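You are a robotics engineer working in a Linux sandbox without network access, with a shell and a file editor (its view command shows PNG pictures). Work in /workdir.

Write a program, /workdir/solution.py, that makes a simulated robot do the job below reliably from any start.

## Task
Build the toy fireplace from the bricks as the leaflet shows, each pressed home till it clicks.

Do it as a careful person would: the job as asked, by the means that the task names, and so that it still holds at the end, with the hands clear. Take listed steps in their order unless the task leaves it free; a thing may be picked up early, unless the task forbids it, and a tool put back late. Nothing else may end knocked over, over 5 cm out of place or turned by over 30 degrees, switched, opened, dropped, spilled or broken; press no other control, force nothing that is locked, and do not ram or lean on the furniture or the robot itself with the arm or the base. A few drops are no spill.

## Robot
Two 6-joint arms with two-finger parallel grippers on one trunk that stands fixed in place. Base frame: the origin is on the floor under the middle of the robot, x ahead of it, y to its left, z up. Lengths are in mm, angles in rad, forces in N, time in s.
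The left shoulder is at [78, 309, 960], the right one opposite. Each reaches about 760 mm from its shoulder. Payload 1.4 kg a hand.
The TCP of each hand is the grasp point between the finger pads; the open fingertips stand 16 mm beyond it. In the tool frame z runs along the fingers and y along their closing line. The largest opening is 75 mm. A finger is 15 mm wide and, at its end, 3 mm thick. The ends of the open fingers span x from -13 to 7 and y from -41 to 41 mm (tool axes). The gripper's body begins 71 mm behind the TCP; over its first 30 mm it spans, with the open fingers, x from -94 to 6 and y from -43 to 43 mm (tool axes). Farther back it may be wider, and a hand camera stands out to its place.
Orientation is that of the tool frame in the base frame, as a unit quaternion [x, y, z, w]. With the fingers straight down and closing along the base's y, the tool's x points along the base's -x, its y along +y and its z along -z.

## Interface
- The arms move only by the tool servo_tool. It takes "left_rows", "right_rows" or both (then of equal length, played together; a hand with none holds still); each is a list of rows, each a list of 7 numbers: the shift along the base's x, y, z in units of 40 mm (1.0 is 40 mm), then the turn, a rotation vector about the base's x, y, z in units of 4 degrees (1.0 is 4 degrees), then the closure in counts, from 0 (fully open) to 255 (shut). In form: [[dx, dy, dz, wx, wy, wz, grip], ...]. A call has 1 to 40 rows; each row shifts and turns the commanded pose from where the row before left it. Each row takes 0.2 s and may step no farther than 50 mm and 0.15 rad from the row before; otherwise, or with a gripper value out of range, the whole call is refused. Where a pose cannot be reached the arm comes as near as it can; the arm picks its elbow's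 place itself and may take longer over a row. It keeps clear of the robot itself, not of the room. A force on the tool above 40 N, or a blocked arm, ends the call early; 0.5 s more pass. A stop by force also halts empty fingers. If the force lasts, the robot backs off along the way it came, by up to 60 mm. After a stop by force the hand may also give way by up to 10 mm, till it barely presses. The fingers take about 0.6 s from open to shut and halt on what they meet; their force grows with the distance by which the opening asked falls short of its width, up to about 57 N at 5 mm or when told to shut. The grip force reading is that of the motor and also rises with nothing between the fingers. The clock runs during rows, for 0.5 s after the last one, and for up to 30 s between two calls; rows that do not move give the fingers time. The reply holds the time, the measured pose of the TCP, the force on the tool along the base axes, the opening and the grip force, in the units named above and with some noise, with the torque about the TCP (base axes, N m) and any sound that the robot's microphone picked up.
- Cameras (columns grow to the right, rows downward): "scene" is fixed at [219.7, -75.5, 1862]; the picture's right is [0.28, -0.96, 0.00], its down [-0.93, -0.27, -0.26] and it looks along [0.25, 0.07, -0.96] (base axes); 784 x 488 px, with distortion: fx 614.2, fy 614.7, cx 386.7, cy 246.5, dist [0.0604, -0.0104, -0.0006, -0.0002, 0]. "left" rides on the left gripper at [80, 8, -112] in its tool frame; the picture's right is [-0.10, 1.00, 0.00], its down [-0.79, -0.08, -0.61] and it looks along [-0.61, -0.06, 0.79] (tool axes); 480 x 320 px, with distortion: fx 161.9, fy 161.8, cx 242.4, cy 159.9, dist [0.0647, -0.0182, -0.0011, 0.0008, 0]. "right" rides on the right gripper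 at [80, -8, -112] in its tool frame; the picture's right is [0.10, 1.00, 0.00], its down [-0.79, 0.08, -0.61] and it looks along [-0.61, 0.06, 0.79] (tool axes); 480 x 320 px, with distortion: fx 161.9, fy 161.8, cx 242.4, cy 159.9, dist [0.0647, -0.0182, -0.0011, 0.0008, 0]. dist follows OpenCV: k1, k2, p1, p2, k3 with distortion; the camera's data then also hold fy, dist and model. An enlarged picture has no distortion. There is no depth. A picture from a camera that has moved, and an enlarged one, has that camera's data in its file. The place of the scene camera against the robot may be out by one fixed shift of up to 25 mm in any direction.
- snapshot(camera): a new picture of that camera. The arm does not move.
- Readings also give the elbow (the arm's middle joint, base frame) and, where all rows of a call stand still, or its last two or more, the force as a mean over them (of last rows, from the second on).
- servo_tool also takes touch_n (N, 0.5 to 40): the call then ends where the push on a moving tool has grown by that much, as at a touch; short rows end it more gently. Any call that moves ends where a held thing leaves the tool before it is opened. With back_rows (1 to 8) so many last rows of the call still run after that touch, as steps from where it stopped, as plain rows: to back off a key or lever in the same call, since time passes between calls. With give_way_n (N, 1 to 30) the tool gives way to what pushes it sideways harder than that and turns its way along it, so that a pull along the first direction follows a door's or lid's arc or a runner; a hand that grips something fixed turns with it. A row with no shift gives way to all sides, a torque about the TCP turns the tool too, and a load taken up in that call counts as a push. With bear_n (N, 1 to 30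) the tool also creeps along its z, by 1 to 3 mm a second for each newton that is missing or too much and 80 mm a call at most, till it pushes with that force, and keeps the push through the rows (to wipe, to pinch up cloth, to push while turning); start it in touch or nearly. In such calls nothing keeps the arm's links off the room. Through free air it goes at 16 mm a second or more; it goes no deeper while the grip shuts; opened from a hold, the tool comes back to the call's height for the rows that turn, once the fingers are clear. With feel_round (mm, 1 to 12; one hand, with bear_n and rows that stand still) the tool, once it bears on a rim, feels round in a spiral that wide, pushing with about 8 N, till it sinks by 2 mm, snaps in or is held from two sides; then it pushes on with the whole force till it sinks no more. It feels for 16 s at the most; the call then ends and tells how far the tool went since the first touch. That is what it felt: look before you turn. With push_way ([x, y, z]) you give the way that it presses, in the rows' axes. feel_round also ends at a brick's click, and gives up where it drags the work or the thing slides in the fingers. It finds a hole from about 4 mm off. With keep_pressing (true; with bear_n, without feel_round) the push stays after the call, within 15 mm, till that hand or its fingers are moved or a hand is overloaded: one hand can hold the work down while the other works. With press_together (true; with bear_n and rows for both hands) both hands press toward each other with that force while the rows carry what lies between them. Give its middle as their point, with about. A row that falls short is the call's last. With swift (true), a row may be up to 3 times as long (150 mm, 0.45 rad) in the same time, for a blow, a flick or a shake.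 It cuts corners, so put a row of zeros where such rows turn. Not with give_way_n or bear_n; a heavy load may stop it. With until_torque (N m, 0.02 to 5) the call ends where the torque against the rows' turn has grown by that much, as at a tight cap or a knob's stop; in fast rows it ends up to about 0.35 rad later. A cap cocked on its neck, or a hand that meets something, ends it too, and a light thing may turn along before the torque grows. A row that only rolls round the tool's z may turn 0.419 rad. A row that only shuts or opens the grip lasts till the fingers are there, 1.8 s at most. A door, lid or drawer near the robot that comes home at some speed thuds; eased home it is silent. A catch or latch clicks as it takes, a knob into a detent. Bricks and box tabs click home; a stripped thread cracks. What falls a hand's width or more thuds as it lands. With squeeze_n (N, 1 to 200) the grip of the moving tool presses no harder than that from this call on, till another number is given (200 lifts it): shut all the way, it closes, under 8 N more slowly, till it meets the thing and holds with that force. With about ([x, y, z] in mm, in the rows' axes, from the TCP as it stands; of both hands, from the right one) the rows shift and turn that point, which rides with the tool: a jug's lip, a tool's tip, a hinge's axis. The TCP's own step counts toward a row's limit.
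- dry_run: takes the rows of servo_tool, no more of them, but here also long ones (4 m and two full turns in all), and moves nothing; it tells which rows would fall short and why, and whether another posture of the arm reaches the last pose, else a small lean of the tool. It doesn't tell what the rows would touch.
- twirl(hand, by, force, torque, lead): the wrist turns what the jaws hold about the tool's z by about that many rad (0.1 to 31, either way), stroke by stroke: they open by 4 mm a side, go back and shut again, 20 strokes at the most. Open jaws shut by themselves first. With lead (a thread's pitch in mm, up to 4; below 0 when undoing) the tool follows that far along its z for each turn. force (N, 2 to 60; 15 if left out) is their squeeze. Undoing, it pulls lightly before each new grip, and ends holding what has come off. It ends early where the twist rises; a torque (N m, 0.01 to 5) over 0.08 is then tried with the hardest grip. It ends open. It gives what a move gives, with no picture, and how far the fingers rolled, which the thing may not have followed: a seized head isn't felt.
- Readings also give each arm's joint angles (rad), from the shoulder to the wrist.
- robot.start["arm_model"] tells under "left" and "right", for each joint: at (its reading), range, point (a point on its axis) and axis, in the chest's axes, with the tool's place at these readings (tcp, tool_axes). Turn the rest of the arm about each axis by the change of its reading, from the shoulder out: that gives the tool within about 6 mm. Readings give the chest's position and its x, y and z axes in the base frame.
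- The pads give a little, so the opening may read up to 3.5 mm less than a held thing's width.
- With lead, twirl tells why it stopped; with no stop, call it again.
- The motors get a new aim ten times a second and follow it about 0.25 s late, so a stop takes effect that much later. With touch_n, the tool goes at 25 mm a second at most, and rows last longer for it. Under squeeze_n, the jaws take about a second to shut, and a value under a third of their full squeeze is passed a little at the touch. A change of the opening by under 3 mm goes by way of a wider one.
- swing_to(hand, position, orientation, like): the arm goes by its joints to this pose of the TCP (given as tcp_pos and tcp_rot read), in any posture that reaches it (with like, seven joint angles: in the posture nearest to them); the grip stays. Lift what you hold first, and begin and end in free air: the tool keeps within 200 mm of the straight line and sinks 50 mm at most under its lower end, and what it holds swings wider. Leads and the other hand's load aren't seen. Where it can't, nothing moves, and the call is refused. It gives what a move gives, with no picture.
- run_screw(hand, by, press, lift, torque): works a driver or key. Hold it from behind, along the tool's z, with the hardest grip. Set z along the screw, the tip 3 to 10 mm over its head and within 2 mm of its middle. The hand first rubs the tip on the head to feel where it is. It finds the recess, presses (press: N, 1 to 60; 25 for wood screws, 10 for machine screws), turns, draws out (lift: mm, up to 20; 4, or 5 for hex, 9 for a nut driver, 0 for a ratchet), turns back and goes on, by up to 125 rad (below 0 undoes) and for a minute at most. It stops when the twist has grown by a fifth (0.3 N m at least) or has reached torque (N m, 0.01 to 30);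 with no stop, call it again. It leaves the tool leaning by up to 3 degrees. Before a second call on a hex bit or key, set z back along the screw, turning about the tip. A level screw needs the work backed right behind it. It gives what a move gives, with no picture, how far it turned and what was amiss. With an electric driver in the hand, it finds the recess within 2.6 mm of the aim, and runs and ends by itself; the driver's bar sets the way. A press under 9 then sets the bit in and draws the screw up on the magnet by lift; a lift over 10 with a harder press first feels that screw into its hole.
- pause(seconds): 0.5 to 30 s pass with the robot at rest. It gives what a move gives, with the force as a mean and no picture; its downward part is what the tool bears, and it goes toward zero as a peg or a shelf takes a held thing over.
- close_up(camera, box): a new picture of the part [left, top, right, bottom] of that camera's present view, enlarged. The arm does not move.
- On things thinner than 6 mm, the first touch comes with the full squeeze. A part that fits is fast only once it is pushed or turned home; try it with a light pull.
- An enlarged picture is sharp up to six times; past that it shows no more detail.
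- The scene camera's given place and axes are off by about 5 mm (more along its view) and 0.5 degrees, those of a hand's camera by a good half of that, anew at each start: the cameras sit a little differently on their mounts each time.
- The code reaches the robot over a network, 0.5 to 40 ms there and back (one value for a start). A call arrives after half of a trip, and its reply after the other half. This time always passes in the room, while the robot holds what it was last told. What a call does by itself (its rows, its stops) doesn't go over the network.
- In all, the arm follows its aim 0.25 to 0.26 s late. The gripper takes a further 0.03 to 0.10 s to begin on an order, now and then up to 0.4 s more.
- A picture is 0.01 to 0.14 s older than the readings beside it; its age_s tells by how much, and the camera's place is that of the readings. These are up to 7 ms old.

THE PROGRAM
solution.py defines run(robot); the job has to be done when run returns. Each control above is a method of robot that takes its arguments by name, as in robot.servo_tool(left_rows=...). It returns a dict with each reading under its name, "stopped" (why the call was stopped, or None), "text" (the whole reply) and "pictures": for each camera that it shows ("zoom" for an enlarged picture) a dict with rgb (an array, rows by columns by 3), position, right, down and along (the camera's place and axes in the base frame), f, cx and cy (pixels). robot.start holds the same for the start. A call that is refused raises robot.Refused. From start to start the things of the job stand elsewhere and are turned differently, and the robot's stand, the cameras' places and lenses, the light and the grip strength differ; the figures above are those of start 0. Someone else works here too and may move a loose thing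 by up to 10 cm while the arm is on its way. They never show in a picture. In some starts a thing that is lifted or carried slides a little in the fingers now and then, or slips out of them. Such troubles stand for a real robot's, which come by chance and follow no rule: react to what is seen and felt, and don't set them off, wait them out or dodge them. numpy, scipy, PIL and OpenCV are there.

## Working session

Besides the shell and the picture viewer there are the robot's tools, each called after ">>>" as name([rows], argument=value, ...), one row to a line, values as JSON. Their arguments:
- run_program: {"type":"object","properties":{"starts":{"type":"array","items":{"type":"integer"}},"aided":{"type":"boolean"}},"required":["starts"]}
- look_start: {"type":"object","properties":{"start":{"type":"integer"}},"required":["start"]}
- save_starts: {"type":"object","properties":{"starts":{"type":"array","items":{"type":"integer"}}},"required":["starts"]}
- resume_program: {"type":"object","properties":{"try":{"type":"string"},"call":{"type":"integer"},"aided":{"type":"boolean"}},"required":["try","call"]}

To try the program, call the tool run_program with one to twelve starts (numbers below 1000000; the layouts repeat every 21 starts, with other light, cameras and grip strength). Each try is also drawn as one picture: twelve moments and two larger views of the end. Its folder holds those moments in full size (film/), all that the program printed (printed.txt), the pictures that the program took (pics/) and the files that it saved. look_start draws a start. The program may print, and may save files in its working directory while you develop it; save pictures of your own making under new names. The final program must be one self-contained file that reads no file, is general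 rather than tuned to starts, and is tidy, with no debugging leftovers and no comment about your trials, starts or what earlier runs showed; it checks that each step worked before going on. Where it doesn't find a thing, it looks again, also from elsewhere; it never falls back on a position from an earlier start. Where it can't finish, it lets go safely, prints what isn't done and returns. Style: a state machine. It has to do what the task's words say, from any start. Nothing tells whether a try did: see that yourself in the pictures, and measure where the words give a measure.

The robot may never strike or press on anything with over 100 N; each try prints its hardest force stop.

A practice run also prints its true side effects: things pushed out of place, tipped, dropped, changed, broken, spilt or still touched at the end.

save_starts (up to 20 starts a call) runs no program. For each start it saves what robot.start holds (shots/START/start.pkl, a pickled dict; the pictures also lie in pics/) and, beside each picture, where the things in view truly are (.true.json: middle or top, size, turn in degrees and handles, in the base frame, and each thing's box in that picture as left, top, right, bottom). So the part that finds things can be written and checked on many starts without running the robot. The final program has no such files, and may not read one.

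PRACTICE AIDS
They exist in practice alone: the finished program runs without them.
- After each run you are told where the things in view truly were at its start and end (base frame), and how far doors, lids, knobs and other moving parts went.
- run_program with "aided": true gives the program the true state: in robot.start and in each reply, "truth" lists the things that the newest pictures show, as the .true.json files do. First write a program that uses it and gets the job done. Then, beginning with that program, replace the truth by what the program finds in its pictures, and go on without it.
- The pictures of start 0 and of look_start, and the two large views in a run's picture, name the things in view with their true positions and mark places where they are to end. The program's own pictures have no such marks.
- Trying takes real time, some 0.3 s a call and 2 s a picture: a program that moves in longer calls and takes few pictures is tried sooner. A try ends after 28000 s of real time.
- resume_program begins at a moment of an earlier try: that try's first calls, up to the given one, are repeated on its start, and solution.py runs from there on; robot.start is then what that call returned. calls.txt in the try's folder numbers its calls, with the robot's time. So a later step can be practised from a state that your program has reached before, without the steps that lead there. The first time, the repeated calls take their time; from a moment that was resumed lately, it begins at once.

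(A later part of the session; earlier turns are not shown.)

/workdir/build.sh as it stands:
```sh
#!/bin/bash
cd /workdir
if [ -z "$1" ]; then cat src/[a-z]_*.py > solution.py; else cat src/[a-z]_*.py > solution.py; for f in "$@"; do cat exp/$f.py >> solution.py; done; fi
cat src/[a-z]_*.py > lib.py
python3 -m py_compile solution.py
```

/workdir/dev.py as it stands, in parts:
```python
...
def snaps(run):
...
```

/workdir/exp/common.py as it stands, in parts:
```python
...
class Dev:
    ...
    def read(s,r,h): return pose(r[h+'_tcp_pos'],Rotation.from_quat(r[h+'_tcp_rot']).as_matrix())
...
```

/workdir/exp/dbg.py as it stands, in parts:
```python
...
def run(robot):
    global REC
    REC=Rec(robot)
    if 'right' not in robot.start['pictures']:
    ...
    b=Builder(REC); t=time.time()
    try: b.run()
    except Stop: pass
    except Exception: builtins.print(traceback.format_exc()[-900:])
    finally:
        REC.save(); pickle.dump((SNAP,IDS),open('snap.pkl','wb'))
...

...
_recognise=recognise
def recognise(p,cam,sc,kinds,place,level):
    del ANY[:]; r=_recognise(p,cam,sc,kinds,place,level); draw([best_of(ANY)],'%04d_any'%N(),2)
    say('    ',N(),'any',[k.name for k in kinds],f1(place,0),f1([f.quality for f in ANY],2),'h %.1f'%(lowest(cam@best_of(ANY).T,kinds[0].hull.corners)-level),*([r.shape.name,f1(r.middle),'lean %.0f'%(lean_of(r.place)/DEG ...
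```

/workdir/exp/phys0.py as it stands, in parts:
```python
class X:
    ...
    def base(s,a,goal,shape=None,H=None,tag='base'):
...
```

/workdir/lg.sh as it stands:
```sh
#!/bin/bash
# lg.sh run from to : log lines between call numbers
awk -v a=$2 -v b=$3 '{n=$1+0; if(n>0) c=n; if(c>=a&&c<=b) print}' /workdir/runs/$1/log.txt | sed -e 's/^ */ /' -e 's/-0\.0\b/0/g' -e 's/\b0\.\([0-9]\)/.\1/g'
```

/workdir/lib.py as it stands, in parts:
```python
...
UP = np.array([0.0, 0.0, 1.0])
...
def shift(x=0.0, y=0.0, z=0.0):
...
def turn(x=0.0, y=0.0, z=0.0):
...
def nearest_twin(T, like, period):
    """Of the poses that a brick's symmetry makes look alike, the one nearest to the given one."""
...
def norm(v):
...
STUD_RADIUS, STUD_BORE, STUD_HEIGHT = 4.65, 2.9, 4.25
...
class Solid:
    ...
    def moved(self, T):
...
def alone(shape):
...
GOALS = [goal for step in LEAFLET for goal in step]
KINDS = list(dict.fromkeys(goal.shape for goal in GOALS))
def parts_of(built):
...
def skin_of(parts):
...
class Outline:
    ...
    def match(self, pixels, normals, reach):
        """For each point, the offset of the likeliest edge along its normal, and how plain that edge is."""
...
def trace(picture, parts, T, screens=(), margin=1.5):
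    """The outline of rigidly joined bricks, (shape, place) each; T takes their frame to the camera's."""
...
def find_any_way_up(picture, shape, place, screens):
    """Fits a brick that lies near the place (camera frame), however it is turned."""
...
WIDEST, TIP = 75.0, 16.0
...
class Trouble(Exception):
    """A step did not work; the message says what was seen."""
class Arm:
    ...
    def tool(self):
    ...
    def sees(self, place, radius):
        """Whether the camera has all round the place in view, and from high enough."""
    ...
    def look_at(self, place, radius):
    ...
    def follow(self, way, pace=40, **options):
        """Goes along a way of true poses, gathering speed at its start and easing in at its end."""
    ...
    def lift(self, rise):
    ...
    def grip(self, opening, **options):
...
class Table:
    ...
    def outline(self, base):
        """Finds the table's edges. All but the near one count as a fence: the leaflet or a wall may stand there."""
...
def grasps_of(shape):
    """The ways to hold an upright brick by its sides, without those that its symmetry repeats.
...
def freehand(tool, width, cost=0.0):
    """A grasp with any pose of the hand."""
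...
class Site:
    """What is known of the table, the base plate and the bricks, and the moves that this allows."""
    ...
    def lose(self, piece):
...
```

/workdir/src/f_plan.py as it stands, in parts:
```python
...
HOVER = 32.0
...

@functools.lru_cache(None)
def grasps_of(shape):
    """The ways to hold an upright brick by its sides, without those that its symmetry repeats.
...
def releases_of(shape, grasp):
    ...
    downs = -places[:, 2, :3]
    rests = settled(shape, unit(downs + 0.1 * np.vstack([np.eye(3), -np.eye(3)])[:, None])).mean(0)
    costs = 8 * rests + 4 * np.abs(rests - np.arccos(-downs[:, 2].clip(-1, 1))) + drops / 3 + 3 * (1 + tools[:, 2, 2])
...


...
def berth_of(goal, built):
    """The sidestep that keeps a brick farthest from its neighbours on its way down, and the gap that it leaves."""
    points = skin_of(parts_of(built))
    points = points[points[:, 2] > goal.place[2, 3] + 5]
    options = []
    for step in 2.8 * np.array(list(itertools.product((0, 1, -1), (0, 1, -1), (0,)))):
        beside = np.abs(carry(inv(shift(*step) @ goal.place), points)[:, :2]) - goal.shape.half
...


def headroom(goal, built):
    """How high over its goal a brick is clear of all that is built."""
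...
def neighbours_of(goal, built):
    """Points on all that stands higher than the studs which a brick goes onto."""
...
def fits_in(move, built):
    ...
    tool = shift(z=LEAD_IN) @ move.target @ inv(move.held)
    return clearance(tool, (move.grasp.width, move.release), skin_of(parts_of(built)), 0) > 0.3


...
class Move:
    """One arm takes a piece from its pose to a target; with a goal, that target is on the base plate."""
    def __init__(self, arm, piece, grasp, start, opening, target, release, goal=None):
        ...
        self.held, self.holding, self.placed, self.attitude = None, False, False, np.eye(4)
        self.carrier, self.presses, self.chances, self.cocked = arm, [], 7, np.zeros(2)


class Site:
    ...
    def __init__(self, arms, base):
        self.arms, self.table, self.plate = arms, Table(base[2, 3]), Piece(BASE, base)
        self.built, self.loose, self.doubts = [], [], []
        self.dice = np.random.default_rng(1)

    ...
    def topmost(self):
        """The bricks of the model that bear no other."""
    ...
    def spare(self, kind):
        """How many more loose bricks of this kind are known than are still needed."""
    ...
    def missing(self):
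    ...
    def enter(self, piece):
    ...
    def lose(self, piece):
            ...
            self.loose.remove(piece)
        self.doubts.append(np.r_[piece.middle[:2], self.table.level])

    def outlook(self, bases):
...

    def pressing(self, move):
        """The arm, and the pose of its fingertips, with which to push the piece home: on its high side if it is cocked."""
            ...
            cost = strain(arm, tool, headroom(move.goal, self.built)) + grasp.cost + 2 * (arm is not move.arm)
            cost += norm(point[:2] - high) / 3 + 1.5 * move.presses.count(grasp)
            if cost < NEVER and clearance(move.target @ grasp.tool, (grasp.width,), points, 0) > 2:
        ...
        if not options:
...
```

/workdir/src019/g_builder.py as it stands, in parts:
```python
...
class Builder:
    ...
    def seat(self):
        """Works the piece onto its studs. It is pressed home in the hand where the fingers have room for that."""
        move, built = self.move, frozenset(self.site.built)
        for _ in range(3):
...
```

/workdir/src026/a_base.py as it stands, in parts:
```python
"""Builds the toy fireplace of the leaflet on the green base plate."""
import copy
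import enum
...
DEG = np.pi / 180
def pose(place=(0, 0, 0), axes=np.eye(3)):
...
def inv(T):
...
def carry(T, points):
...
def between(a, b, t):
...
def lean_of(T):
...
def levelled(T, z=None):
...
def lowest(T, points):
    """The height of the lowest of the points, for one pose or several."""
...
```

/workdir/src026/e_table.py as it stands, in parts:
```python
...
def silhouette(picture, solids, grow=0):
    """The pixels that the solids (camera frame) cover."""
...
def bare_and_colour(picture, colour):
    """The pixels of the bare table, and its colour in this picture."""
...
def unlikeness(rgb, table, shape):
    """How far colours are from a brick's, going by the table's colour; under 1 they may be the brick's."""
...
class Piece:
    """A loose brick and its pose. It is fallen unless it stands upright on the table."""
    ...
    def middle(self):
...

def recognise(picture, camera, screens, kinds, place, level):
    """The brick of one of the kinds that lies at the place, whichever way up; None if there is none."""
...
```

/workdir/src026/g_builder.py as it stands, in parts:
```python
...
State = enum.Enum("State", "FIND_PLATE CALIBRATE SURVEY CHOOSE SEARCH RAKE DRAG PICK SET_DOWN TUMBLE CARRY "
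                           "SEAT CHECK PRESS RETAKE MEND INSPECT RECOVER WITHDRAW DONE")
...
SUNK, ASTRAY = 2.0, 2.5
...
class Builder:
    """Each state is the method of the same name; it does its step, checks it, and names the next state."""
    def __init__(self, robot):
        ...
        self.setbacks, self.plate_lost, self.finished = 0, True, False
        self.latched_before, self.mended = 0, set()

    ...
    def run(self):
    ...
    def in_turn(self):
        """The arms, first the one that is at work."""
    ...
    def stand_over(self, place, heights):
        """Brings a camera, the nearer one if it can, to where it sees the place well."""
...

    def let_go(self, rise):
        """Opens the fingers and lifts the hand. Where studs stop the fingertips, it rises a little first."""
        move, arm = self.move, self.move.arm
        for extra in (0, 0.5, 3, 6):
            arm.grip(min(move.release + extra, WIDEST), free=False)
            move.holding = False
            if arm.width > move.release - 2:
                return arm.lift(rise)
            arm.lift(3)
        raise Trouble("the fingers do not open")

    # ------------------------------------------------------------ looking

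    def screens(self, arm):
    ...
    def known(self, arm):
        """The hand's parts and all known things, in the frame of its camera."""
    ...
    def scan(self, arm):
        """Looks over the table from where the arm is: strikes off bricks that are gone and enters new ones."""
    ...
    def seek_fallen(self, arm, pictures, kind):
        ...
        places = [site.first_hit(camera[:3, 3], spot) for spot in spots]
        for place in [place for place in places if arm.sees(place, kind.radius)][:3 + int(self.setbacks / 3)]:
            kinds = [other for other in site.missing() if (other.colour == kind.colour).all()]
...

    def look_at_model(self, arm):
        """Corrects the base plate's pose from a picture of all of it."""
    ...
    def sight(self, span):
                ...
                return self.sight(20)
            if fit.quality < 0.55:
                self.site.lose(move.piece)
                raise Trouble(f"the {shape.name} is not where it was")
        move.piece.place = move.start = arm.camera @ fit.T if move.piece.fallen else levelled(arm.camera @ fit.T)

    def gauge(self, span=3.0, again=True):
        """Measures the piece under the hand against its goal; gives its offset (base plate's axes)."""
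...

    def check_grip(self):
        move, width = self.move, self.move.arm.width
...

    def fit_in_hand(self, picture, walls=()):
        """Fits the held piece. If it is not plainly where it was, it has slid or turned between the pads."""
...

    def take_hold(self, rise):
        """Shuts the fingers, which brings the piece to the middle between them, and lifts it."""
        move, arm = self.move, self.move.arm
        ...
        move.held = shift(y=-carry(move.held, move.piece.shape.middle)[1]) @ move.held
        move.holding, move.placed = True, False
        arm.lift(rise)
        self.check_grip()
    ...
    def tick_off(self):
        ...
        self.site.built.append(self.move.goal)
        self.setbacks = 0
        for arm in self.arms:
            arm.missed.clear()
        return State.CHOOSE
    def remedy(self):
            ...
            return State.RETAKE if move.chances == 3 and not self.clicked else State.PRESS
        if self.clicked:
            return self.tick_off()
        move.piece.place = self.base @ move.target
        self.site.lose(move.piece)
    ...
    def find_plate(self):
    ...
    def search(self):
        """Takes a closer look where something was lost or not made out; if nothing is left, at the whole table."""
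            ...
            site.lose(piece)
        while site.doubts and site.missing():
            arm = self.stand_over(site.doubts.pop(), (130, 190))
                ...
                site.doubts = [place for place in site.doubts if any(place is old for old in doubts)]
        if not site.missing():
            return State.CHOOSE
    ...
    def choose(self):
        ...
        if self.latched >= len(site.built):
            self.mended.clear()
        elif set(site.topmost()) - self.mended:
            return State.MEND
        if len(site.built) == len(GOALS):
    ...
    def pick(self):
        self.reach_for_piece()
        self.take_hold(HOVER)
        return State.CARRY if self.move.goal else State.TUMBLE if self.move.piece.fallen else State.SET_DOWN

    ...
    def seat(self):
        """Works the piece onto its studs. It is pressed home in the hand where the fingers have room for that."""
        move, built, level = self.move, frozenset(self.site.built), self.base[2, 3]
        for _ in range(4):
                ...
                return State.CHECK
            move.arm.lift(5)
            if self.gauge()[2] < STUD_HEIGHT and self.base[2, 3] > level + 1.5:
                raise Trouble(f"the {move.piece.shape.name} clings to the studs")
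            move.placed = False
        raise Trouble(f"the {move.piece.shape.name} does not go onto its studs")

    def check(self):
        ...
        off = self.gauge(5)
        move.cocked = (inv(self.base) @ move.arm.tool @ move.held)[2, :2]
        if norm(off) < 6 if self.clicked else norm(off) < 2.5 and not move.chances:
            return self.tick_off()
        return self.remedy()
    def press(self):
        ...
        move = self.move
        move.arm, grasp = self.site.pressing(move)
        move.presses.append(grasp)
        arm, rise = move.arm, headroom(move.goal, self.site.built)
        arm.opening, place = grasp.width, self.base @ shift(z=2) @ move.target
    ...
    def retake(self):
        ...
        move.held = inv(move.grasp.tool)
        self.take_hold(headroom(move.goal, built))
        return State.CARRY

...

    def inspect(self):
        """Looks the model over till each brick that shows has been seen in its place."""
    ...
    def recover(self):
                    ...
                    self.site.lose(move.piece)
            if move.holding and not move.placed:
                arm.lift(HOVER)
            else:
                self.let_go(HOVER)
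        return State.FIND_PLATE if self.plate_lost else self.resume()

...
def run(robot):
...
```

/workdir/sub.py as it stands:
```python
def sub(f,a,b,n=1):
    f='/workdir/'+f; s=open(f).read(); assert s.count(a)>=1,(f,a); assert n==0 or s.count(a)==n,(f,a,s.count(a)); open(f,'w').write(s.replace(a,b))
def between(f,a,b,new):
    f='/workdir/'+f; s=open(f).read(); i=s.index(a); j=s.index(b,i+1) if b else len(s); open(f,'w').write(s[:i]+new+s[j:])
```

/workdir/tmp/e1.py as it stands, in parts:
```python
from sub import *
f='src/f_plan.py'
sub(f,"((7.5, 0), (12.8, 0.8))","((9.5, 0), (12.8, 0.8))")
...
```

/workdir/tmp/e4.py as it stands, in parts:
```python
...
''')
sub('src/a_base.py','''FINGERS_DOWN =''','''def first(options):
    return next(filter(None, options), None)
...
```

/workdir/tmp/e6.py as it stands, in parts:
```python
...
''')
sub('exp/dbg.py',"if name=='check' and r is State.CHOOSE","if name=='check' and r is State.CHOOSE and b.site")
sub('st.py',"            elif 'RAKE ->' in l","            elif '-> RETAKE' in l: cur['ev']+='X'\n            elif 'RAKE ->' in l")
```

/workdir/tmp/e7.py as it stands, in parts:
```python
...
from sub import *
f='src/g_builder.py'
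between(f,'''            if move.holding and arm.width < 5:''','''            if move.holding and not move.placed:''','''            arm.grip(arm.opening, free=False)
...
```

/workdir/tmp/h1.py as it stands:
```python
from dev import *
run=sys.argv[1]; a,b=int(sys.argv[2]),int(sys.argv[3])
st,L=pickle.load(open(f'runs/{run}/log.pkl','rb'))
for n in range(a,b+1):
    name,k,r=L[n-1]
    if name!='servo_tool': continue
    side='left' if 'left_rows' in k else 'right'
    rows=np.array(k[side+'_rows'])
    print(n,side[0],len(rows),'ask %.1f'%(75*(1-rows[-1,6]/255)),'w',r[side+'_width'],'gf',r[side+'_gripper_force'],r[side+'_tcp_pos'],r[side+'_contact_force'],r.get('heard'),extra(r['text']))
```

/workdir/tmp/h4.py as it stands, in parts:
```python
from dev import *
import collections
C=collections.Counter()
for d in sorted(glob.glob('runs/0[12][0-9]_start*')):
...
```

```bash
cd /workdir && cat > tmp/e2.py <<'EOF'
from sub import *
f='src/f_plan.py'
sub(f,"(move.grasp.width, move.release), skin_of(parts_of(built)), 0) > 0.3","(move.grasp.width, move.release), neighbours_of(move.goal, built), 0) > 0.3")
sub(f,"""    points = skin_of(parts_of(built))
    points = points[points[:, 2] > goal.place[2, 3] + 5]
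    options = []
""","""    points, options = neighbours_of(goal, built), []
""")
s=open('/workdir/'+f).read()
i=s.index('@functools.lru_cache(None)\ndef neighbours_of'); j=s.index('@functools.lru_cache(None)\ndef fittings')
block=s[i:j]; s=s[:i]+s[j:]; k=s.index('@functools.lru_cache(None)\ndef berth_of'); open('/workdir/'+f,'w').write(s[:k]+block+s[k:])
sub(f,"self.built, self.loose, self.doubts = [], [], []","self.built, self.loose, self.lost, self.doubts = [], [], [], []")
sub(f,"""        self.doubts.append(np.r_[piece.middle[:2], self.table.level])
""","""        self.lost.append(piece)

    def leads(self):
        \"\"\"The places where a missing brick may lie, the likeliest first.\"\"\"
        last_seen = [np.r_[piece.middle[:2], self.table.level] for piece in self.lost if self.spare(piece.shape) < 0]
        return (self.doubts + last_seen)[::-1]
""")
sub(f,"+ 0.1 * np.vstack([np.eye(3), -np.eye(3)])","+ 0.17 * np.vstack([np.eye(3), -np.eye(3)])")
f='src/e_table.py'
between(f,'def recognise(',None,'''def recognise(picture, camera, screens, colour, kinds, place, level):
    """The brick of one of the kinds that lies at the place, whichever way up, after how plain it is; else None."""
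    fits = {kind: find_any_way_up(picture, kind, carry(inv(camera), place), screens) for kind in kinds}
    shape, fit = max(fits.items(), key=lambda item: (item[1].support - 0.6).sum())
    T = camera @ fit.T
    ray, height = (T - camera)[:3, 3], lowest(T, shape.hull.corners) - level
    if fit.quality < 0.75 or len(fit.outline) < 0.7 * len(trace(picture, alone(shape), fit.T)) or height < -7:
        return None
    inside = picture.rgb[silhouette(picture, [solid.moved(fit.T) for solid in shape.solids]) > 0]
    if np.mean(unlikeness(inside, bare_and_colour(picture, colour)[1], shape) < 1) < 0.25:
        return None
    if height < 5.5:
        T = pose(-ray * height / ray[2]) @ T
    upright = height < 5.5 and lean_of(T) < 6 * DEG
    return fit.quality, Piece(shape, levelled(T, level)) if upright else Piece(shape, T, fallen=True)
''')
f='src/g_builder.py'
between(f,"        for place in [place for place in places if arm.sees(place, kind.radius)]","    def look_at_model",'''        kinds, finds = [other for other in site.missing() if (other.colour == kind.colour).all()], []
        for place in [place for place in places if arm.sees(place, kind.radius)][:3 + int(self.setbacks / 3)]:
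            if kind in kinds and all(quality < 0.84 for quality, _ in finds):
                picture = arm.look_at(place, 1.4 * max(other.radius for other in kinds) + 25)
                find = recognise(picture, camera, self.known(arm), arm.table_colour, kinds, place, site.table.level)
                finds += [find] if find else []
        if finds:
            site.enter(max(finds, key=lambda find: find[0])[1])

''')
between(f,"        while site.doubts and site.missing():","        if not site.missing():",'''        for place in site.leads():
            arm = site.missing() and self.stand_over(place, (130, 190))
            if arm:
                site.doubts = [doubt for doubt in site.doubts if doubt is not place]
                self.scan(arm)
''')
between(f,"    def let_go(","    # ------------------------------------------------------------ looking",'''    def let_go(self, rise):
        """Opens the fingers and lifts the hand. Where studs stop the fingertips, they ease off and slip out first."""
        move, arm = self.move, self.move.arm
        for slack in (1.6, 1.1, 2.1, 1.6, 0.8, 2.4):
            arm.grip(move.release, free=False)
            move.holding = False
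            if arm.width > move.release - 2:
                return arm.lift(rise)
            arm.grip(arm.width - slack, free=False)
            arm.lift(4)
        raise Trouble("the fingers do not open")

''')
sub(f,"if fit.quality < 0.55:\n                self.site.lose","if fit.quality < (0.64 if move.piece.fallen else 0.55):\n                self.site.lose")
sub(f,"""        self.setbacks = 0
        for arm in self.arms:
""","""        self.site.lost.clear()
        self.setbacks = 0
        for arm in self.arms:
""")
sub(f,"self.latched_before, self.mended = 0, set()","self.latched_before, self.mendings = 0, collections.defaultdict(list)")
sub(f,"""            self.mended.clear()
        elif set(site.topmost()) - self.mended:
""","""            self.mendings.clear()
        elif any(len(self.mendings[goal]) < 2 for goal in site.topmost()):
""")
sub('src/a_base.py',"import copy","import collections\nimport copy")
EOF
./py tmp/e2.py; grep -n "mended\|doubts" src/*.py
```

```text
src/f_plan.py:213:        self.built, self.loose, self.lost, self.doubts = [], [], [], []
src/f_plan.py:270:        self.doubts = [doubt for doubt in self.doubts if norm(doubt - piece.middle) > 30]
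src/f_plan.py:274:        if all(norm(place - other) > 30 for other in self.doubts + [piece.middle for piece in self.loose]):
src/f_plan.py:275:            self.doubts.append(place)
src/f_plan.py:285:        return (self.doubts + last_seen)[::-1]
src/g_builder.py:503:                site.doubts = [doubt for doubt in site.doubts if doubt is not place]
src/g_builder.py:664:        goal = [goal for goal in site.topmost() if goal not in self.mended][-1]
src/g_builder.py:666:        self.mended.add(goal)
```

```bash
cd /workdir && cat > tmp/e3.py <<'EOF'
from sub import *
f='src/g_builder.py'
sub(f,"self.latched_before, self.mendings = 0, collections.defaultdict(list)","self.latched_before, self.mendings, self.presses = 0, collections.Counter(), collections.defaultdict(list)")
sub(f,"elif any(len(self.mendings[goal]) < 2 for goal in site.topmost()):","elif any(self.mendings[goal] < 2 for goal in site.topmost()):")
between(f,"        goal = [goal for goal in site.topmost() if goal not in self.mended][-1]","    def inspect",'''        goal = min(reversed(site.topmost()), key=self.mendings.__getitem__)
        piece = Piece(goal.shape, site.plate.place @ goal.place)
        self.mendings[goal] += 1
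        site.built.remove(goal)
        site.loose.append(piece)
        self.move = Move(self.in_turn()[0], piece, None, piece.place, 0, goal.place, 0, goal)
        self.move.placed, self.move.flush, self.move.chances = True, True, 0
        return State.PRESS

''')
sub(f,"""        move.arm, grasp = self.site.pressing(move)
        move.presses.append(grasp)
""","""        move.arm, grasp = self.site.pressing(move, self.presses[move.goal])
        self.presses[move.goal].append(grasp)
""")
sub(f,"""        move.cocked = (inv(self.base) @ move.arm.tool @ move.held)[2, :2]
        if norm(off) < 6 if self.clicked else norm(off) < 2.5 and not move.chances:
""","""        move.cocked, move.flush = (inv(self.base) @ move.arm.tool @ move.held)[2, :2], norm(off) < ASTRAY
        if norm(off) < 6 if self.clicked else move.flush and move.chances < 5:
""")
sub(f,"""        if self.clicked:
            return self.tick_off()
""","""        if self.clicked or move.flush:
            return self.tick_off()
""")
sub(f,"        move.holding, move.placed = True, False\n","        move.holding = True\n")
sub(f,'''    def take_hold(self, rise):
        """Shuts the fingers, which brings the piece to the middle between them, and lifts it."""''','''    def take_hold(self):
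        """Shuts the fingers, which brings the piece to the middle between them."""''')
sub(f,'''        move.holding = True
        arm.lift(rise)
        self.check_grip()
''','''        move.holding = True

    def lift_off(self):
        """Lifts the piece off the studs. If the model comes along, it is set down again."""
        move, stand = self.move, self.move.arm.tool
        for _ in range(2):
            move.arm.lift(5)
            move.placed = self.gauge()[2] < STUD_HEIGHT + 0.5
            if not move.placed:
                return
        move.arm.follow([stand], pace=6, free=False)
        raise Trouble(f"the {move.piece.shape.name} clings to the studs")
''')
sub(f,"        self.take_hold(HOVER)\n","        self.take_hold()\n        self.move.arm.lift(HOVER)\n        self.check_grip()\n")
sub(f,"        self.take_hold(headroom(move.goal, built))\n","        self.take_hold()\n        self.lift_off()\n")
sub(f,"move, built, level = self.move, frozenset(self.site.built), self.base[2, 3]","move, built = self.move, frozenset(self.site.built)")
between(f,"            move.arm.lift(5)\n            if self.gauge()[2] < STUD_HEIGHT and","        raise Trouble(f\"the {move.piece.shape.name} does not go onto","            self.lift_off()\n")
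sub(f,"""            if move.holding and not move.placed:
                arm.lift(HOVER)
            else:
                self.let_go(HOVER)
""","""            if move.placed if move.holding else abs(arm.width - arm.opening) > 1.5:
                self.let_go(HOVER)
            else:
                arm.lift(HOVER)
""")
f='src/f_plan.py'
sub(f,"self.carrier, self.presses, self.chances, self.cocked = arm, [], 7, np.zeros(2)","self.carrier, self.flush, self.chances, self.cocked = arm, False, 7, np.zeros(2)")
sub(f,"def pressing(self, move):","def pressing(self, move, tried):")
sub(f,"move.presses.count(grasp)","tried.count(grasp)")
f='exp/dbg.py'
sub(f,"def recognise(p,cam,sc,kinds,place,level):\n    del ANY[:]; r=_recognise(p,cam,sc,kinds,place,level);","def recognise(p,cam,sc,col,kinds,place,level):\n    del ANY[:]; R=_recognise(p,cam,sc,col,kinds,place,level); r=R and R[1];")
sub(f,"r.fallen] if r else [])); return r","r.fallen] if r else [])); return R")
sub(f,"    try: b.run()\n","    try: CFG.get('main',Builder.run)(b)\n")
EOF
./py tmp/e3.py; ./build.sh; cat mkstarts.py; cat tmp/pl3.py | head -50; cat tmp/t1.py | head -40
```

```text
import pickle,sys,numpy as np
D={}
for r in sys.argv[1:]:
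    st=pickle.load(open(f'/workdir/runs/{r}/log.pkl','rb'))[0]
    D[str(st['arm_model']['right']['at'])]={h:{k:(np.asarray(v).tolist() if not isinstance(v,str) else v) for k,v in st['pictures'][h].items() if k!='rgb'} for h in ('left','right')}
open('/workdir/exp/starts.py','w').write('STARTS='+repr(D)+'\n')
import sys; sys.path.insert(0,'/workdir')
from dev import *
import collections
D={}
for s in (2,3,12,13,16,19):
    st,L=load(f'012_start{s}'); A,B,V,st=survey(f'012_start{s}') if not os.path.exists(f'/workdir/tmp/AB{s}.pkl') else (*pickle.load(open(f'/workdir/tmp/AB{s}.pkl','rb')),0,0)
    pickle.dump((A,B),open(f'/workdir/tmp/AB{s}.pkl','wb'))
    D[s]=A,B,pickle.load(open(f'/workdir/tmp/site{s}.pkl','rb'))
verbose=len(sys.argv)>3
for seed in range(int(sys.argv[1]),int(sys.argv[2])):
    r=np.random.default_rng(seed); s=list(D)[seed%6]; A,B,(top,ps)=D[s]
    P=np.array([p[:2,3] for k,p in ps]); H=ConvexHull(P)
    B2=shift(*r.uniform(-50,50,2))@B@turn(z=r.uniform(-.6,.6))
    site=Site(list(A.values()),B2); site.table.top=top.copy(); site.table.outline(B)
    for g in GOALS:
        while True:
            xy=r.uniform(P.min(0),P.max(0))
            if (H.equations@np.r_[xy,1]).max()>0: continue
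            T=shift(*xy,site.table.level)@turn(z=r.uniform(-4,4))
            if cKDTree(site.obstacles()[:,:2]).query(carry(T,g.shape.skin)[:,:2])[0].min()>22: break
        site.loose.append(Piece(g.shape,T))
    c=collections.Counter(); t0=time.time(); tm=0
    for i in range(70):
        if len(site.built)==19: break
        t=time.time(); m=site.next_move(); tm=max(tm,time.time()-t)
        if m is None:
            g=site.outlook(site.plate.place[None])[1]; print('  NONE',g.shape.name,[tw(p.place)[[0,1,5]].round() for p in site.loose if p.shape is g.shape],tw(site.plate.place)[[0,1,5]].round()); site.built.append(g); site.loose.remove(site.loose_for(g)[0]); continue
        kind='drag' if m.piece is site.plate else 'place' if m.goal else 'relay' if m.grasp.width else 'rake'
        c[kind+('' if m.grasp.firm else '*')+('!' if kind=='drag' and site.built else '')]+=1
        if verbose: print('  %-5s %-20s %-5s spin %d tilt %d'%(kind,m.piece.shape.name,m.arm.side,m.grasp.spin,m.grasp.tilt),tw(m.start)[[0,1,5]].round(),'' if m.goal else tw(m.target)[[0,1,5]].round(),'%.1fs'%(time.time()-t))
        if m.goal: site.loose.remove(m.piece); site.built.append(m.goal)
        else: m.piece.place=m.target
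    print(seed,s,tw(B2)[[0,1,5]].round(),dict(c),'%.0fs max %.1f'%(time.time()-t0,tm),flush=True)
from dev import *
runs=[r.split('/')[-1] for r in sorted(glob.glob('/workdir/runs/02[01]_*')+glob.glob('/workdir/runs/019_*')) if not r.endswith('29')]
def fall(shape,T,level):
    c=shape.hull.corners-shape.middle; mid=carry(T,shape.middle); R=T[:3,:3]
    for step in [1]*200+[.1]*30:
        w=c@R.T; p=w[w[:,2].argmin()]; R=turn(*unit(np.cross(p,UP))*step*DEG)[:3,:3]@R
    T=pose(mid-R@shape.middle,R); T=shift(z=level-lowest(T,shape.hull.corners))@T
    return T
for seed in range(int(sys.argv[1]),int(sys.argv[2])):
    r=np.random.default_rng(seed); run=runs[r.integers(len(runs))]; st,SN=snaps(run)
    shape=KINDS[seed%10]
    c=[S for n,S in SN if len(S['built'])<19 and GOALS[len(S['built'])].shape is shape and len(S['built'])+len(S['loose'])==19]
    if not c: continue
    site=site_of(st,c[r.integers(len(c))]); L=site.table.level
    ps=[p for p in site.loose if p.shape is shape]
    if not ps: continue
    piece=ps[0]; site.loose.remove(piece); tree=cKDTree(site.obstacles()[:,:2])
    while True:
        xy=(piece.middle+r.uniform(0,1)*(site.plate.middle-piece.middle))[:2]+r.normal(0,50,2)
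        T=fall(shape,pose(np.r_[xy,L],Rotation.random(random_state=r).as_matrix()),L)
        if lean_of(T)>.3 and site.table.inset[site.table.cells(T[:3,3])]>12 and tree.query(carry(T,shape.skin)[:,:2])[0].min()>3 and BASE.hull.gap(carry(inv(site.plate.place),np.r_[xy,L+3]))>0: break
    piece=Piece(shape,T,True); site.loose.append(piece); out=['%d'%round(lean_of(T)/DEG)]; t=time.time()
    for k in range(8):
        m=site.righting(piece) or site.bring_in(piece)
        if m is None: out.append('NONE %s'%tw(piece.place)[:2].round()); break
        if m.piece is not piece or not m.grasp.width:
            m.piece.place=m.target; out.append('rake' if m.piece is piece else 'other'); continue
        a,b=m.start@m.grasp.tool,m.target@m.grasp.tool
        piece.place=fall(shape,m.target,L)
        out.append('(%s w%.0f %.0f>%.0f%s @%.0f h%.0f) %d'%(m.arm.side[0],m.grasp.width,180-lean_of(a)/DEG,180-lean_of(b)/DEG,'s' if abs(b[2,1])>.1 else '',lean_of(m.target)/DEG,lowest(m.target,shape.hull.corners)-L,round(lean_of(piece.place)/DEG)))
        if lean_of(piece.place)<.1: break
    print(seed,shape.name[:10],*out,'%.0fs'%(time.time()-t),flush=True)
```

```bash
cd /workdir && cat > tmp/e4.py <<'EOF'
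from sub import *
f='src/g_builder.py'
sub(f,"        self.take_hold()\n        self.lift_off()\n","        self.take_hold()\n        self.lift_off()\n        arm.lift(headroom(move.goal, built))\n")
sub(f,"""                    self.site.lose(move.piece)
            if move.placed if""","""                    self.site.lose(move.piece)
            elif move.holding and not self.grip_fits():
                move.goal, move.grasp = None, freehand(move.grasp.tool, arm.width)
                move.release = np.clip(arm.width + 9, move.release, WIDEST)
            if move.placed if""")
between(f,"    def check_grip(","    def fit_in_hand",'''    def grip_fits(self):
        return abs(self.move.arm.width + 1.2 - self.move.grasp.width) < 3

    def check_grip(self):
        if not self.grip_fits():
            raise Trouble(f"an opening of {self.move.arm.width:.0f} mm does not fit the {self.move.piece.shape.name}")

''')
sub(f,"elif move.holding and not self.grip_fits():","elif move.holding and not move.placed and not self.grip_fits():")
EOF
./py tmp/e4.py; ./build.sh; (./py tmp/pl3.py 0 6 > tmp/o1.txt 2>&1 &); ./py tmp/t1.py 0 30; sleep 20; cat tmp/o1.txt
cat > mkrestore.py <<'EOF'
# mkrestore.py run:call:mode ... ; mode done = current goal counts as built with one click short; mode held = piece in hand on its studs
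from dev import *
import base64,zlib,re
D={}
for a in sys.argv[1:]:
    run,call,mode=a.split(':'); st,SN=snaps(run); n,S=[x for x in SN if x[0]<=int(call)][-1]; S=dict(S,mode=mode)
    for line in open(f'/workdir/runs/{run}/log.txt'):
        m=re.match(r'\s*(\d+) ',line)
        if m and int(m[1])>int(call): break
        h=re.match(r'===== (\d+) (.*) (left|right) spin (\S+) tilt (\S+) \[(.*?)\] \[(.*?)\]',line)
        if h: S['head']=h[2],h[3],int(h[4]),int(h[5]),np.array(h[6].split(),float),np.array(h[7].split(),float)
        g=re.search(r'F \S+ \[(.*?)\] (\S+)',line)
        if g: v=np.array(g[1].split(),float); S['plate']=shift(v[0],v[1],S['level'])@turn(z=float(g[2])*DEG)
    D[str(st['arm_model']['right']['at'])]=S
os.system('cd /workdir; ./py mkstarts.py '+' '.join(a.split(':')[0] for a in sys.argv[1:]))
open('/workdir/exp/restore.py','w').write('import base64,zlib\nSTATES=pickle.loads(zlib.decompress(base64.b64decode(%r)))\n'%base64.b64encode(zlib.compress(pickle.dumps(D)))+'''
def main(b):
    S=STATES[str(REC.start['arm_model']['right']['at'])]
    for a in b.arms: a.errors,a.eye,a.table_colour,a.opening=S['arms'][a.side]; a.opening=a.width
    s=b.site=Site(b.arms,S['plate']); s.table.top=np.unpackbits(S['top']).reshape(s.table.top.shape); s.table.outline(S['plate'])
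    s.built=[GOALS[k] for k in S['built']]; s.loose=[Piece(KINDS[k],p) for k,p in S['loose']]
    b.base,b.plate_lost=S['plate'],False; b.sounds+=['click']*len(s.built); b.latched_before=b.latched
    name,side,spin,tilt,tip,at=S['head']; arm=[a for a in b.arms if a.side==side][0]; b.out={arm}
    piece=min(s.loose,key=lambda p:norm(p.middle[:2]-at[:2])); sh=piece.shape
    goal=min([g for g in GOALS if g.shape is sh and g not in s.built],key=lambda g:norm((b.base@g.place-arm.tool)[:2,3])+g.place[2,3])
    grasp=min([g for g in grasps_of(sh) if (g.spin,g.tilt)==(spin,tilt)],key=lambda g:norm(carry(g.tool,UP*TIP)-tip))
    target=nearest_twin(goal.place,inv(b.base)@arm.tool@inv(grasp.tool),sh.period)
    m=b.move=Move(arm,piece,grasp,piece.place,50,target,grasp.width+9,goal); m.placed=True; m.held=inv(grasp.tool)
    def first():
        b.find_plate=lambda: Builder.find_plate(b)
        if S['mode']=='held': arm.opening=0; m.holding=True; b.let_go(60); return State.CHECK
        if S['mode']=='slip': arm.opening=0; m.holding=True; m.placed=False; return State.RECOVER
        if S['mode']=='retake': m.chances=3; return State.RETAKE
        return b.tick_off()
    b.find_plate=first; n=len(s.built)+1
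    def choose():
        if b.latched>=n: raise Stop
        return Builder.choose(b)
    b.choose=choose; CFG['calls']=330
    b.run()
CFG['main']=main
''')
EOF
./py mkrestore.py 026_start29:189:held 026_start30:330:retake 026_start21:392:done 021_start27:393:slip; ./lg.sh 021_start27 385 400 | cut -c1-150; ./build.sh rec dbg cfg starts restore
```

```text
0 black 1x4  90 (r w63 30>40 @20 h1) 0 1s
1 orange slo 138 (r w32 48>40 @50 h0) 0 1s
2 beige 2x3  180 (r w32 40>60 @80 h9) 27 (r w32 27>0 @0 h0) 0 1s
3 red 2x2 br 180 (r w32 40>40 @100 h0) 90 (r w32 50>40 @0 h0) 0 3s
4 white arch 180 (r w32 50>60 @70 h0) 0 1s
6 brown 2x4  90 (l w64 0>40 @50 h0) 0 0s
7 grey slope 90 (r w32 10>40 @40 h0) 0 1s
8 grey 2x2 b 90 (r w32 0>50 @40 h0) 0 1s
10 black 1x4  83 (r w63 33>40 @10 h0) 0 0s
11 orange slo 138 (r w32 48>50 @40 h4) 0 0s
12 beige 2x3  90 (l w48 40>40 @10 h0) 0 0s
13 red 2x2 br 90 (r w32 20>40 @30 h0) 0 1s
14 white arch 180 (r w32 50>60 @70 h0) 0 1s
15 white 1x2  180 (r w16 20>40 @120 h0) 127 (r w16 27>50 @50 h7) 0 2s
16 brown 2x4  180 (l w32 40>60 @80 h0) 0 1s
18 grey 2x2 b 180 (r w32 40>40 @100 h0) 90 (r w32 10>40 @40 h0) 0 3s
19 yellow rou 90 (r w15 10>10 @90 h0) 90 (r w15 40>40 @10 h0) 0 1s
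20 black 1x4  180 (r w15 40>50 @90 h0) 90 (r w15 20>40 @30 h0) 0 2s
21 orange slo 138 (l w32 38>50 @50 h0) 0 1s
22 beige 2x3  180 (r w32 40>60 @80 h9) 27 (r w32 27>0 @0 h0) 0 1s
23 red 2x2 br 90 (r w32 50>40 @0 h0) 0 1s
24 white arch 70 (r w23 44>57s @35 h0) 0 0s
25 white 1x2  90 (r w32 40>40 @10 h0) 0 0s
27 grey slope 90 (r w32 50>30 @10 h0) 0 1s
29 yellow rou 90 (r w15 12>10 @90 h0) 90 (r w15 30>40 @20 h2) 0 1s
 386 sight [.74] [.6 -2.0 18.5 0 -.1 -.1] z .3
 388 sight [.74] [-1.0 -1.0 1.9 0 .1 .0] z -.1
 390 sight [.73] [-1.1 .0 .5 0 .1 .3] z -.3
 392 PICK -> CARRY
 play 393 right ['stopped in row 10 (right hand): the held thing left the tool; the commanded pose is now the measured one']
 393 CARRY -> None
 !! CARRY: stopped in row 10 (right hand): the held thing left the tool; the commanded pose is now the measured one
 396 RECOVER -> CHOOSE
 396 CHOOSE -> SEARCH
 400 id [622 -298]
```

>>> resume_program(try="026_start29", call=189, aided=true)

```text
start 29: the program ran to its end; ended at 283 s after 18 calls; force stops 0; side effects: none; picture: runs/027_start29/film.png
truly, at the start (base frame, mm): green base plate middle [391.0, -15.0, 745.0], turned -90.0 degrees; black one-by-four brick middle [363.0, 436.0, 752.0], turned 23.0 degrees; black one-by-four brick middle [397.0, -333.0, 752.0], turned 27.0 degrees; orange two-by-two sloped brick middle [295.0, -110.0, 752.0], turned -78.0 degrees; beige two-by-three building plate middle [485.0, 27.0, 745.0], turned 25.0 degrees; beige two-by-three building plate middle [486.0, -153.0, 745.0], turned -83.0 degrees; red two-by-two brick middle [348.0, 254.0, 752.0], turned 29.0 degrees; red two-by-two brick middle [519.0, 261.0, 752.0], turned 8.0 degrees; red two-by-two brick middle [565.0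, 341.0, 752.0], turned 68.0 degrees; red two-by-two brick middle [234.0, -114.0, 752.0], turned 107.0 degrees; white two-by-six arch brick middle [360.0, -251.0, 752.0], turned 152.0 degrees; white one-by-two brick middle [507.0, -387.0, 752.0], turned -102.0 degrees; white one-by-two brick middle [499.0, 130.0, 752.0], turned 159.0 degrees; brown two-by-four building plate middle [412.0, 136.0, 745.0], turned -68.0 degrees; brown two-by-four building plate middle [249.0, 159.0, 745.0], turned -48.0 degrees; grey two-by-two sloped brick middle [244.0, -294.0, 752.0], turned -84.0 degrees
truly, at the end (base frame, mm): green base plate middle [387.0, -18.0, 745.0], turned -90.0 degrees; black one-by-four brick middle [347.0, -18.0, 758.0], turned -90.0 degrees; black one-by-four brick middle [348.0, -18.0, 777.0], turned 90.0 degrees; orange two-by-two sloped brick middle [371.0, -18.0, 758.0], turned 0.0 degrees; beige two-by-three building plate middle [485.0, 27.0, 745.0], turned 25.0 degrees; beige two-by-three building plate middle [403.0, -42.0, 752.0], turned -90.0 degrees; red two-by-two brick middle [348.0, 254.0, 752.0], turned 29.0 degrees; red two-by-two brick middle [519.0, 261.0, 752.0], turned 8.0 degrees; red two-by-two brick middle [565.0, 341.0, 752.0], turned 68.0 degrees; red two-by-two brick middle [234.0, -114.0, 752.0], turned 107.0 degrees; white two-by-six arch brick middle [360.0, -251.0, 752.0], turned 152.0 degrees; white one-by-two brick middle [507.0, -387.0, 752.0], turned -102.0 degrees; white one-by-two brick middle [499.0, 130.0, 752.0], turned 159.0 degrees; brown two-by-four building plate middle [412.0, 136.0, 745.0], turned -68.0 degrees; brown two-by-four building plate middle [249.0, 159.0, 745.0], turned -48.0 degrees; grey two-by-two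 sloped brick middle [244.0, -294.0, 752.0], turned -84.0 degrees
built 4 latched 4 finished False calls 18 real 34
```

>>> resume_program(try="026_start30", call=330, aided=true)

```text
start 30: the program ran to its end; ended at 622 s after 78 calls; force stops 0; side effects: none; picture: runs/028_start30/film.png
truly, at the start (base frame, mm): green base plate middle [548.0, -183.0, 745.0], turned -108.0 degrees; black one-by-four brick middle [440.0, 319.0, 752.0], turned -100.0 degrees; black one-by-four brick middle [628.0, -434.0, 752.0], turned -87.0 degrees; orange two-by-two sloped brick middle [565.0, -526.0, 752.0], turned 4.0 degrees; beige two-by-three building plate middle [405.0, 181.0, 745.0], turned -153.0 degrees; beige two-by-three building plate middle [484.0, -49.0, 745.0], turned -171.0 degrees; red two-by-two brick middle [626.0, -52.0, 752.0], turned 4.0 degrees; red two-by-two brick middle [604.0, 219.0, 752.0], turned -132.0 degrees; red two-by-two brick middle [424.0, 97.0, 752.0], turned 111.0 degrees; red two-by-two brick middle [493.0, -487.0, 752.0], turned -115.0 degrees; white two-by-six arch brick middle [472.0, -348.0, 752.0], turned 54.0 degrees; white one-by-two brick middle [650.0, -124.0, 752.0], turned -50.0 degrees; white one-by-two brick middle [573.0, -29.0, 752.0], turned -140.0 degrees; brown two-by-four building plate middle [498.0, 31.0, 745.0], turned -55.0 degrees; brown two-by-four building plate middle [684.0, 94.0, 745.0], turned -143.0 degrees; grey two-by-two sloped brick middle [583.0, -334.0, 752.0], turned 83.0 degrees
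truly, at the end (base frame, mm): green base plate middle [513.0, -197.0, 745.0], turned -107.0 degrees; black one-by-four brick middle [475.0, -185.0, 758.0], turned -107.0 degrees; black one-by-four brick middle [475.0, -185.0, 777.0], turned 73.0 degrees; orange two-by-two sloped brick middle [498.0, -192.0, 758.0], turned -17.0 degrees; beige two-by-three building plate middle [536.0, -179.0, 752.0], turned 73.0 degrees; beige two-by-three building plate middle [522.0, -224.0, 752.0], turned 73.0 degrees; red two-by-two brick middle [626.0, -52.0, 752.0], turned 4.0 degrees; red two-by-two brick middle [604.0, 219.0, 752.0], turned -132.0 degrees; red two-by-two brick middle [424.0, 97.0, 752.0], turned 111.0 degrees; red two-by-two brick middle [493.0, -487.0, 752.0], turned -115.0 degrees; white two-by-six arch brick middle [472.0, -348.0, 752.0], turned 54.0 degrees; white one-by-two brick middle [635.0, -192.0, 752.0], turned -43.0 degrees; white one-by-two brick middle [573.0, -29.0, 752.0], turned -140.0 degrees; brown two-by-four building plate middle [498.0, 31.0, 745.0], turned -55.0 degrees; brown two-by-four building plate middle [630.0, 110.0, 745.0], turned -143.0 degrees; grey two-by-two sloped brick middle [583.0, -334.0, 752.0], turned 83.0 degrees
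built 5 latched 5 finished False calls 78 real 162
```

>>> resume_program(try="021_start27", call=393, aided=true)

```text
start 27: the program ran to its end; ended at 726 s after 75 calls; force stops 0; side effects: none; picture: runs/029_start27/film.png
truly, at the start (base frame, mm): green base plate middle [483.0, -186.0, 745.0], turned -92.0 degrees; black one-by-four brick middle [426.0, -22.0, 752.0], turned 95.0 degrees; black one-by-four brick middle [512.0, -345.0, 752.0], turned 8.0 degrees; orange two-by-two sloped brick middle [323.0, -244.0, 752.0], turned 98.0 degrees; beige two-by-three building plate middle [338.0, -46.0, 745.0], turned 178.0 degrees; beige two-by-three building plate middle [491.0, -473.0, 745.0], turned -122.0 degrees; red two-by-two brick middle [405.0, 330.0, 752.0], turned -64.0 degrees; red two-by-two brick middle [454.0, 108.0, 752.0], turned 18.0 degrees; red two-by-two brick middle [555.0, 126.0, 752.0], turned 76.0 degrees; red two-by-two brick middle [308.0, -299.0, 752.0], turned -144.0 degrees; white two-by-six arch brick middle [380.0, -336.0, 752.0], turned 70.0 degrees; white one-by-two brick middle [585.0, -302.0, 752.0], turned -4.0 degrees; white one-by-two brick middle [558.0, -64.0, 752.0], turned 147.0 degrees; brown two-by-four building plate middle [590.0, -151.0, 745.0], turned 83.0 degrees; brown two-by-four building plate middle [369.0, 133.0, 745.0], turned -23.0 degrees; grey two-by-two sloped brick middle [427.0, -481.0, 752.0], turned -12.0 degrees
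truly, at the end (base frame, mm): green base plate middle [490.0, -176.0, 745.0], turned -94.0 degrees; black one-by-four brick middle [530.0, -179.0, 758.0], turned -94.0 degrees; black one-by-four brick middle [530.0, -179.0, 777.0], turned -94.0 degrees; orange two-by-two sloped brick middle [506.0, -177.0, 758.0], turned 176.0 degrees; beige two-by-three building plate middle [475.0, -151.0, 752.0], turned 86.0 degrees; beige two-by-three building plate middle [472.0, -199.0, 752.0], turned 86.0 degrees; red two-by-two brick middle [509.0, -129.0, 777.0], turned -3.0 degrees; red two-by-two brick middle [503.0, -225.0, 758.0], turned -4.0 degrees; red two-by-two brick middle [503.0, -225.0, 777.0], turned -94.0 degrees; red two-by-two brick middle [509.0, -129.0, 758.0], turned -4.0 degrees; white two-by-six arch brick middle [380.0, -336.0, 752.0], turned 70.0 degrees; white one-by-two brick middle [509.0, -121.0, 797.0], turned 176.0 degrees; white one-by-two brick middle [558.0, -64.0, 752.0], turned 147.0 degrees; brown two-by-four building plate middle [594.0, -415.0, 745.0], turned -74.0 degrees; brown two-by-four building plate middle [369.0, 133.0, 745.0], turned -23.0 degrees; grey two-by-two sloped brick middle [427.0, -481.0, 752.0], turned -12.0 degrees
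built 10 latched 10 finished False calls 75 real 193
```

```bash
cd /workdir; cat tmp/o1.txt; ls runs | tail -4
```

```text
0 2 [ 541. -206.   58.] {'drag': 1, 'relay*': 2, 'rake': 1, 'place': 19, 'relay': 9} 71s max 15.4
1 3 [501. -76.  72.] {'drag': 1, 'rake': 1, 'place': 19, 'relay*': 1, 'relay': 5} 30s max 5.0
2 12 [ 523. -227.  110.] {'rake': 3, 'relay*': 1, 'relay': 6, 'place': 19} 35s max 3.8
3 13 [445. -38. 145.] {'rake': 1, 'place': 19, 'relay*': 4, 'relay': 6} 42s max 7.4
4 16 [718. -97. 110.] {'relay': 15, 'drag': 1, 'place': 19, 'relay*': 1} 65s max 7.1
5 19 [503. 105.  43.] {'drag': 1, 'rake': 1, 'relay': 8, 'place': 19, 'relay*': 1} 35s max 5.1
026_start31
027_start29
028_start30
029_start27
```

```bash
cd /workdir; ./py tmp/h1.py 027_start29 1 8; grep -v "gauge\|sight" runs/028_start30/log.txt | cut -c1-150;  ./lg.sh 028_start30 1 14 | cut -c1-150; grep -v "gauge\|sight" runs/029_start27/log.txt | cut -c1-150
```

```text
1 r 3 ask 56.6 w 49.5 gf 0.0 [402.3, -32.6, 765.7] [1.7, 2.4, 0.8] None []
2 r 3 ask 47.9 w 49.2 gf 0.0 [402.2, -32.8, 765.4] [0.0, 0.1, -0.5] None []
3 r 3 ask 47.9 w 47.2 gf 5.5 [402.5, -33.3, 768.2] [6.7, 5.3, 0.4] None []
4 r 3 ask 56.6 w 56.2 gf 0.1 [402.0, -33.1, 768.5] [-0.9, -0.7, -1.2] None []
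5 r 8 ask 56.6 w 56.2 gf 0.1 [400.7, -34.1, 826.8] [1.3, 0.3, -0.6] None []
7 r 3 ask 29.0 w 29.3 gf 0.0 [401.6, -32.6, 830.9] [-3.6, -3.1, -0.1] None []
    2 model [0.81] [497.1 -202.8 741.2] 71.1
    4 model [0.78] [496.3 -203.2 740.8] 71.1
    11 model [0.82] [497.2 -203.5 748.3] 71.1
13 RETAKE -> None
!! RETAKE: the beige 2x3 plate clings to the studs
16 RECOVER -> PRESS
    19 model [0.80] [495.4 -204.5 741.4] 71.1
    28 push 4 []
    30 rock 4 []
33 PRESS -> CHECK
34 CHECK -> CHOOSE
34 CHOOSE -> MEND
34 MEND -> PRESS
    43 push 4 []
    45 rock 4 []
48 PRESS -> CHECK
49 CHECK -> CHOOSE
49 CHOOSE -> MEND
49 MEND -> PRESS
    58 push 4 []
    60 rock 4 []
63 PRESS -> CHECK
64 CHECK -> CHOOSE
64 CHOOSE -> MEND
64 MEND -> PRESS
    73 push 4 []
    75 rock 5 ['click']
77 PRESS -> CHECK
78 CHECK -> CHOOSE
 2 model [.81] [497.1 -202.8 741.2] 71.1
 4 model [.78] [496.3 -203.2 740.8] 71.1
 8 gauge [.81 .40 .85] [-.03 .06 .02] [-.1 -.4 .2] F -2 [496.9 -204.0 744.0] 71.0 H [.3 .1 -3.3 .1 -.4 .3]
 11 model [.82] [497.2 -203.5 748.3] 71.1
 12 gauge [.80 .84] [-.02 .03 -.02] [-.1 -.4 .2] F -0 [497.2 -203.6 748.5] 71.1 H [.3 .1 -3.4 .2 -.5 .3]
 12 gauge  [-.02 .03 -.02] [-.1 -.4 .2] F -0 [497.2 -203.6 748.5] 71.1 H [.3 .1 -3.4 .2 -.5 .3]
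 13 RETAKE -> None
 !! RETAKE: the beige 2x3 plate clings to the studs
2 RECOVER -> CHOOSE
2 CHOOSE -> SEARCH
     6 id [625 -298]
     7 any ['white 1x2 brick'] [631 -285 751] [0.64] h -4.5
     8 any ['white 1x2 brick'] [638 -233 751] [0.83] h -1.3 white 1x2 brick [624.9 -248.2 756.8] lean 91 True
8 SEARCH -> CHOOSE
  loose 10 missing [] doubts ['[804 -338]', '[625 -298]']
8 CHOOSE -> RAKE
===== 9 white 1x2 brick right spin 0 tilt 0 [18.1 4.6 8.9] [626 -238 38] [576 -242 38]
   fallen: w 0 tool 30>30 piece 91>91
16 RAKE -> None
!! RAKE: the white 1x2 brick is not where it was
18 RECOVER -> CHOOSE
18 CHOOSE -> SEARCH
     22 id [587 -242]
     23 any ['white 1x2 brick'] [584 -240 749] [0.88] h 3.1 white 1x2 brick [579.1 -239.2 747.4] lean 89 True
23 SEARCH -> CHOOSE
  loose 10 missing [] doubts ['[804 -338]', '[625 -298]']
23 CHOOSE -> PICK
===== 9 white 1x2 brick right spin 0 tilt 0 [0.0 1.5 8.3] [582 -229 119] [459 -402 -30]
   fallen: w 32 tool 39>40 piece 89>10
39 PICK -> TUMBLE
    41 hand [0.80] [0.1 3.5 0.1 -2.2 -0.7 0.1] w 30.6
44 TUMBLE -> CHOOSE
44 CHOOSE -> SEARCH
     48 id [469 -399] ('white 1x2 brick', '[463.5 -400.2 739.3 150.8]')
48 SEARCH -> CHOOSE
  loose 10 missing [] doubts ['[804 -338]', '[625 -298]']
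48 CHOOSE -> PICK
===== 9 white 1x2 brick right spin 90 tilt 0 [0.0 0.0 9.5] [463 -400 151] GOAL
56 PICK -> CARRY
    58 hand [0.80] [0.0 0.2 -0.1 0.2 -0.4 0.0] w 30.4
    59 model [0.80] [476.2 -180.0 740.0] -93.7
62 CARRY -> SEAT
    67 nudge [-0.12 0.30 0.00] 0.3
    69 nudge [-0.22 0.38 0.00] 0.4
    71 push 10 ['click']
74 SEAT -> CHECK
75 CHECK -> CHOOSE
```

```bash
cd /workdir && ./py -c "
from sub import *
sub('src/g_builder.py','(1.6, 1.1, 2.1, 1.6, 0.8, 2.4)','(1.3, 1.7, 0.9, 1.3, 2.1, 0.6)')" && ./build.sh rec dbg cfg && rm -rf src030 && cp -r src src030
```

```text
(no output)
```

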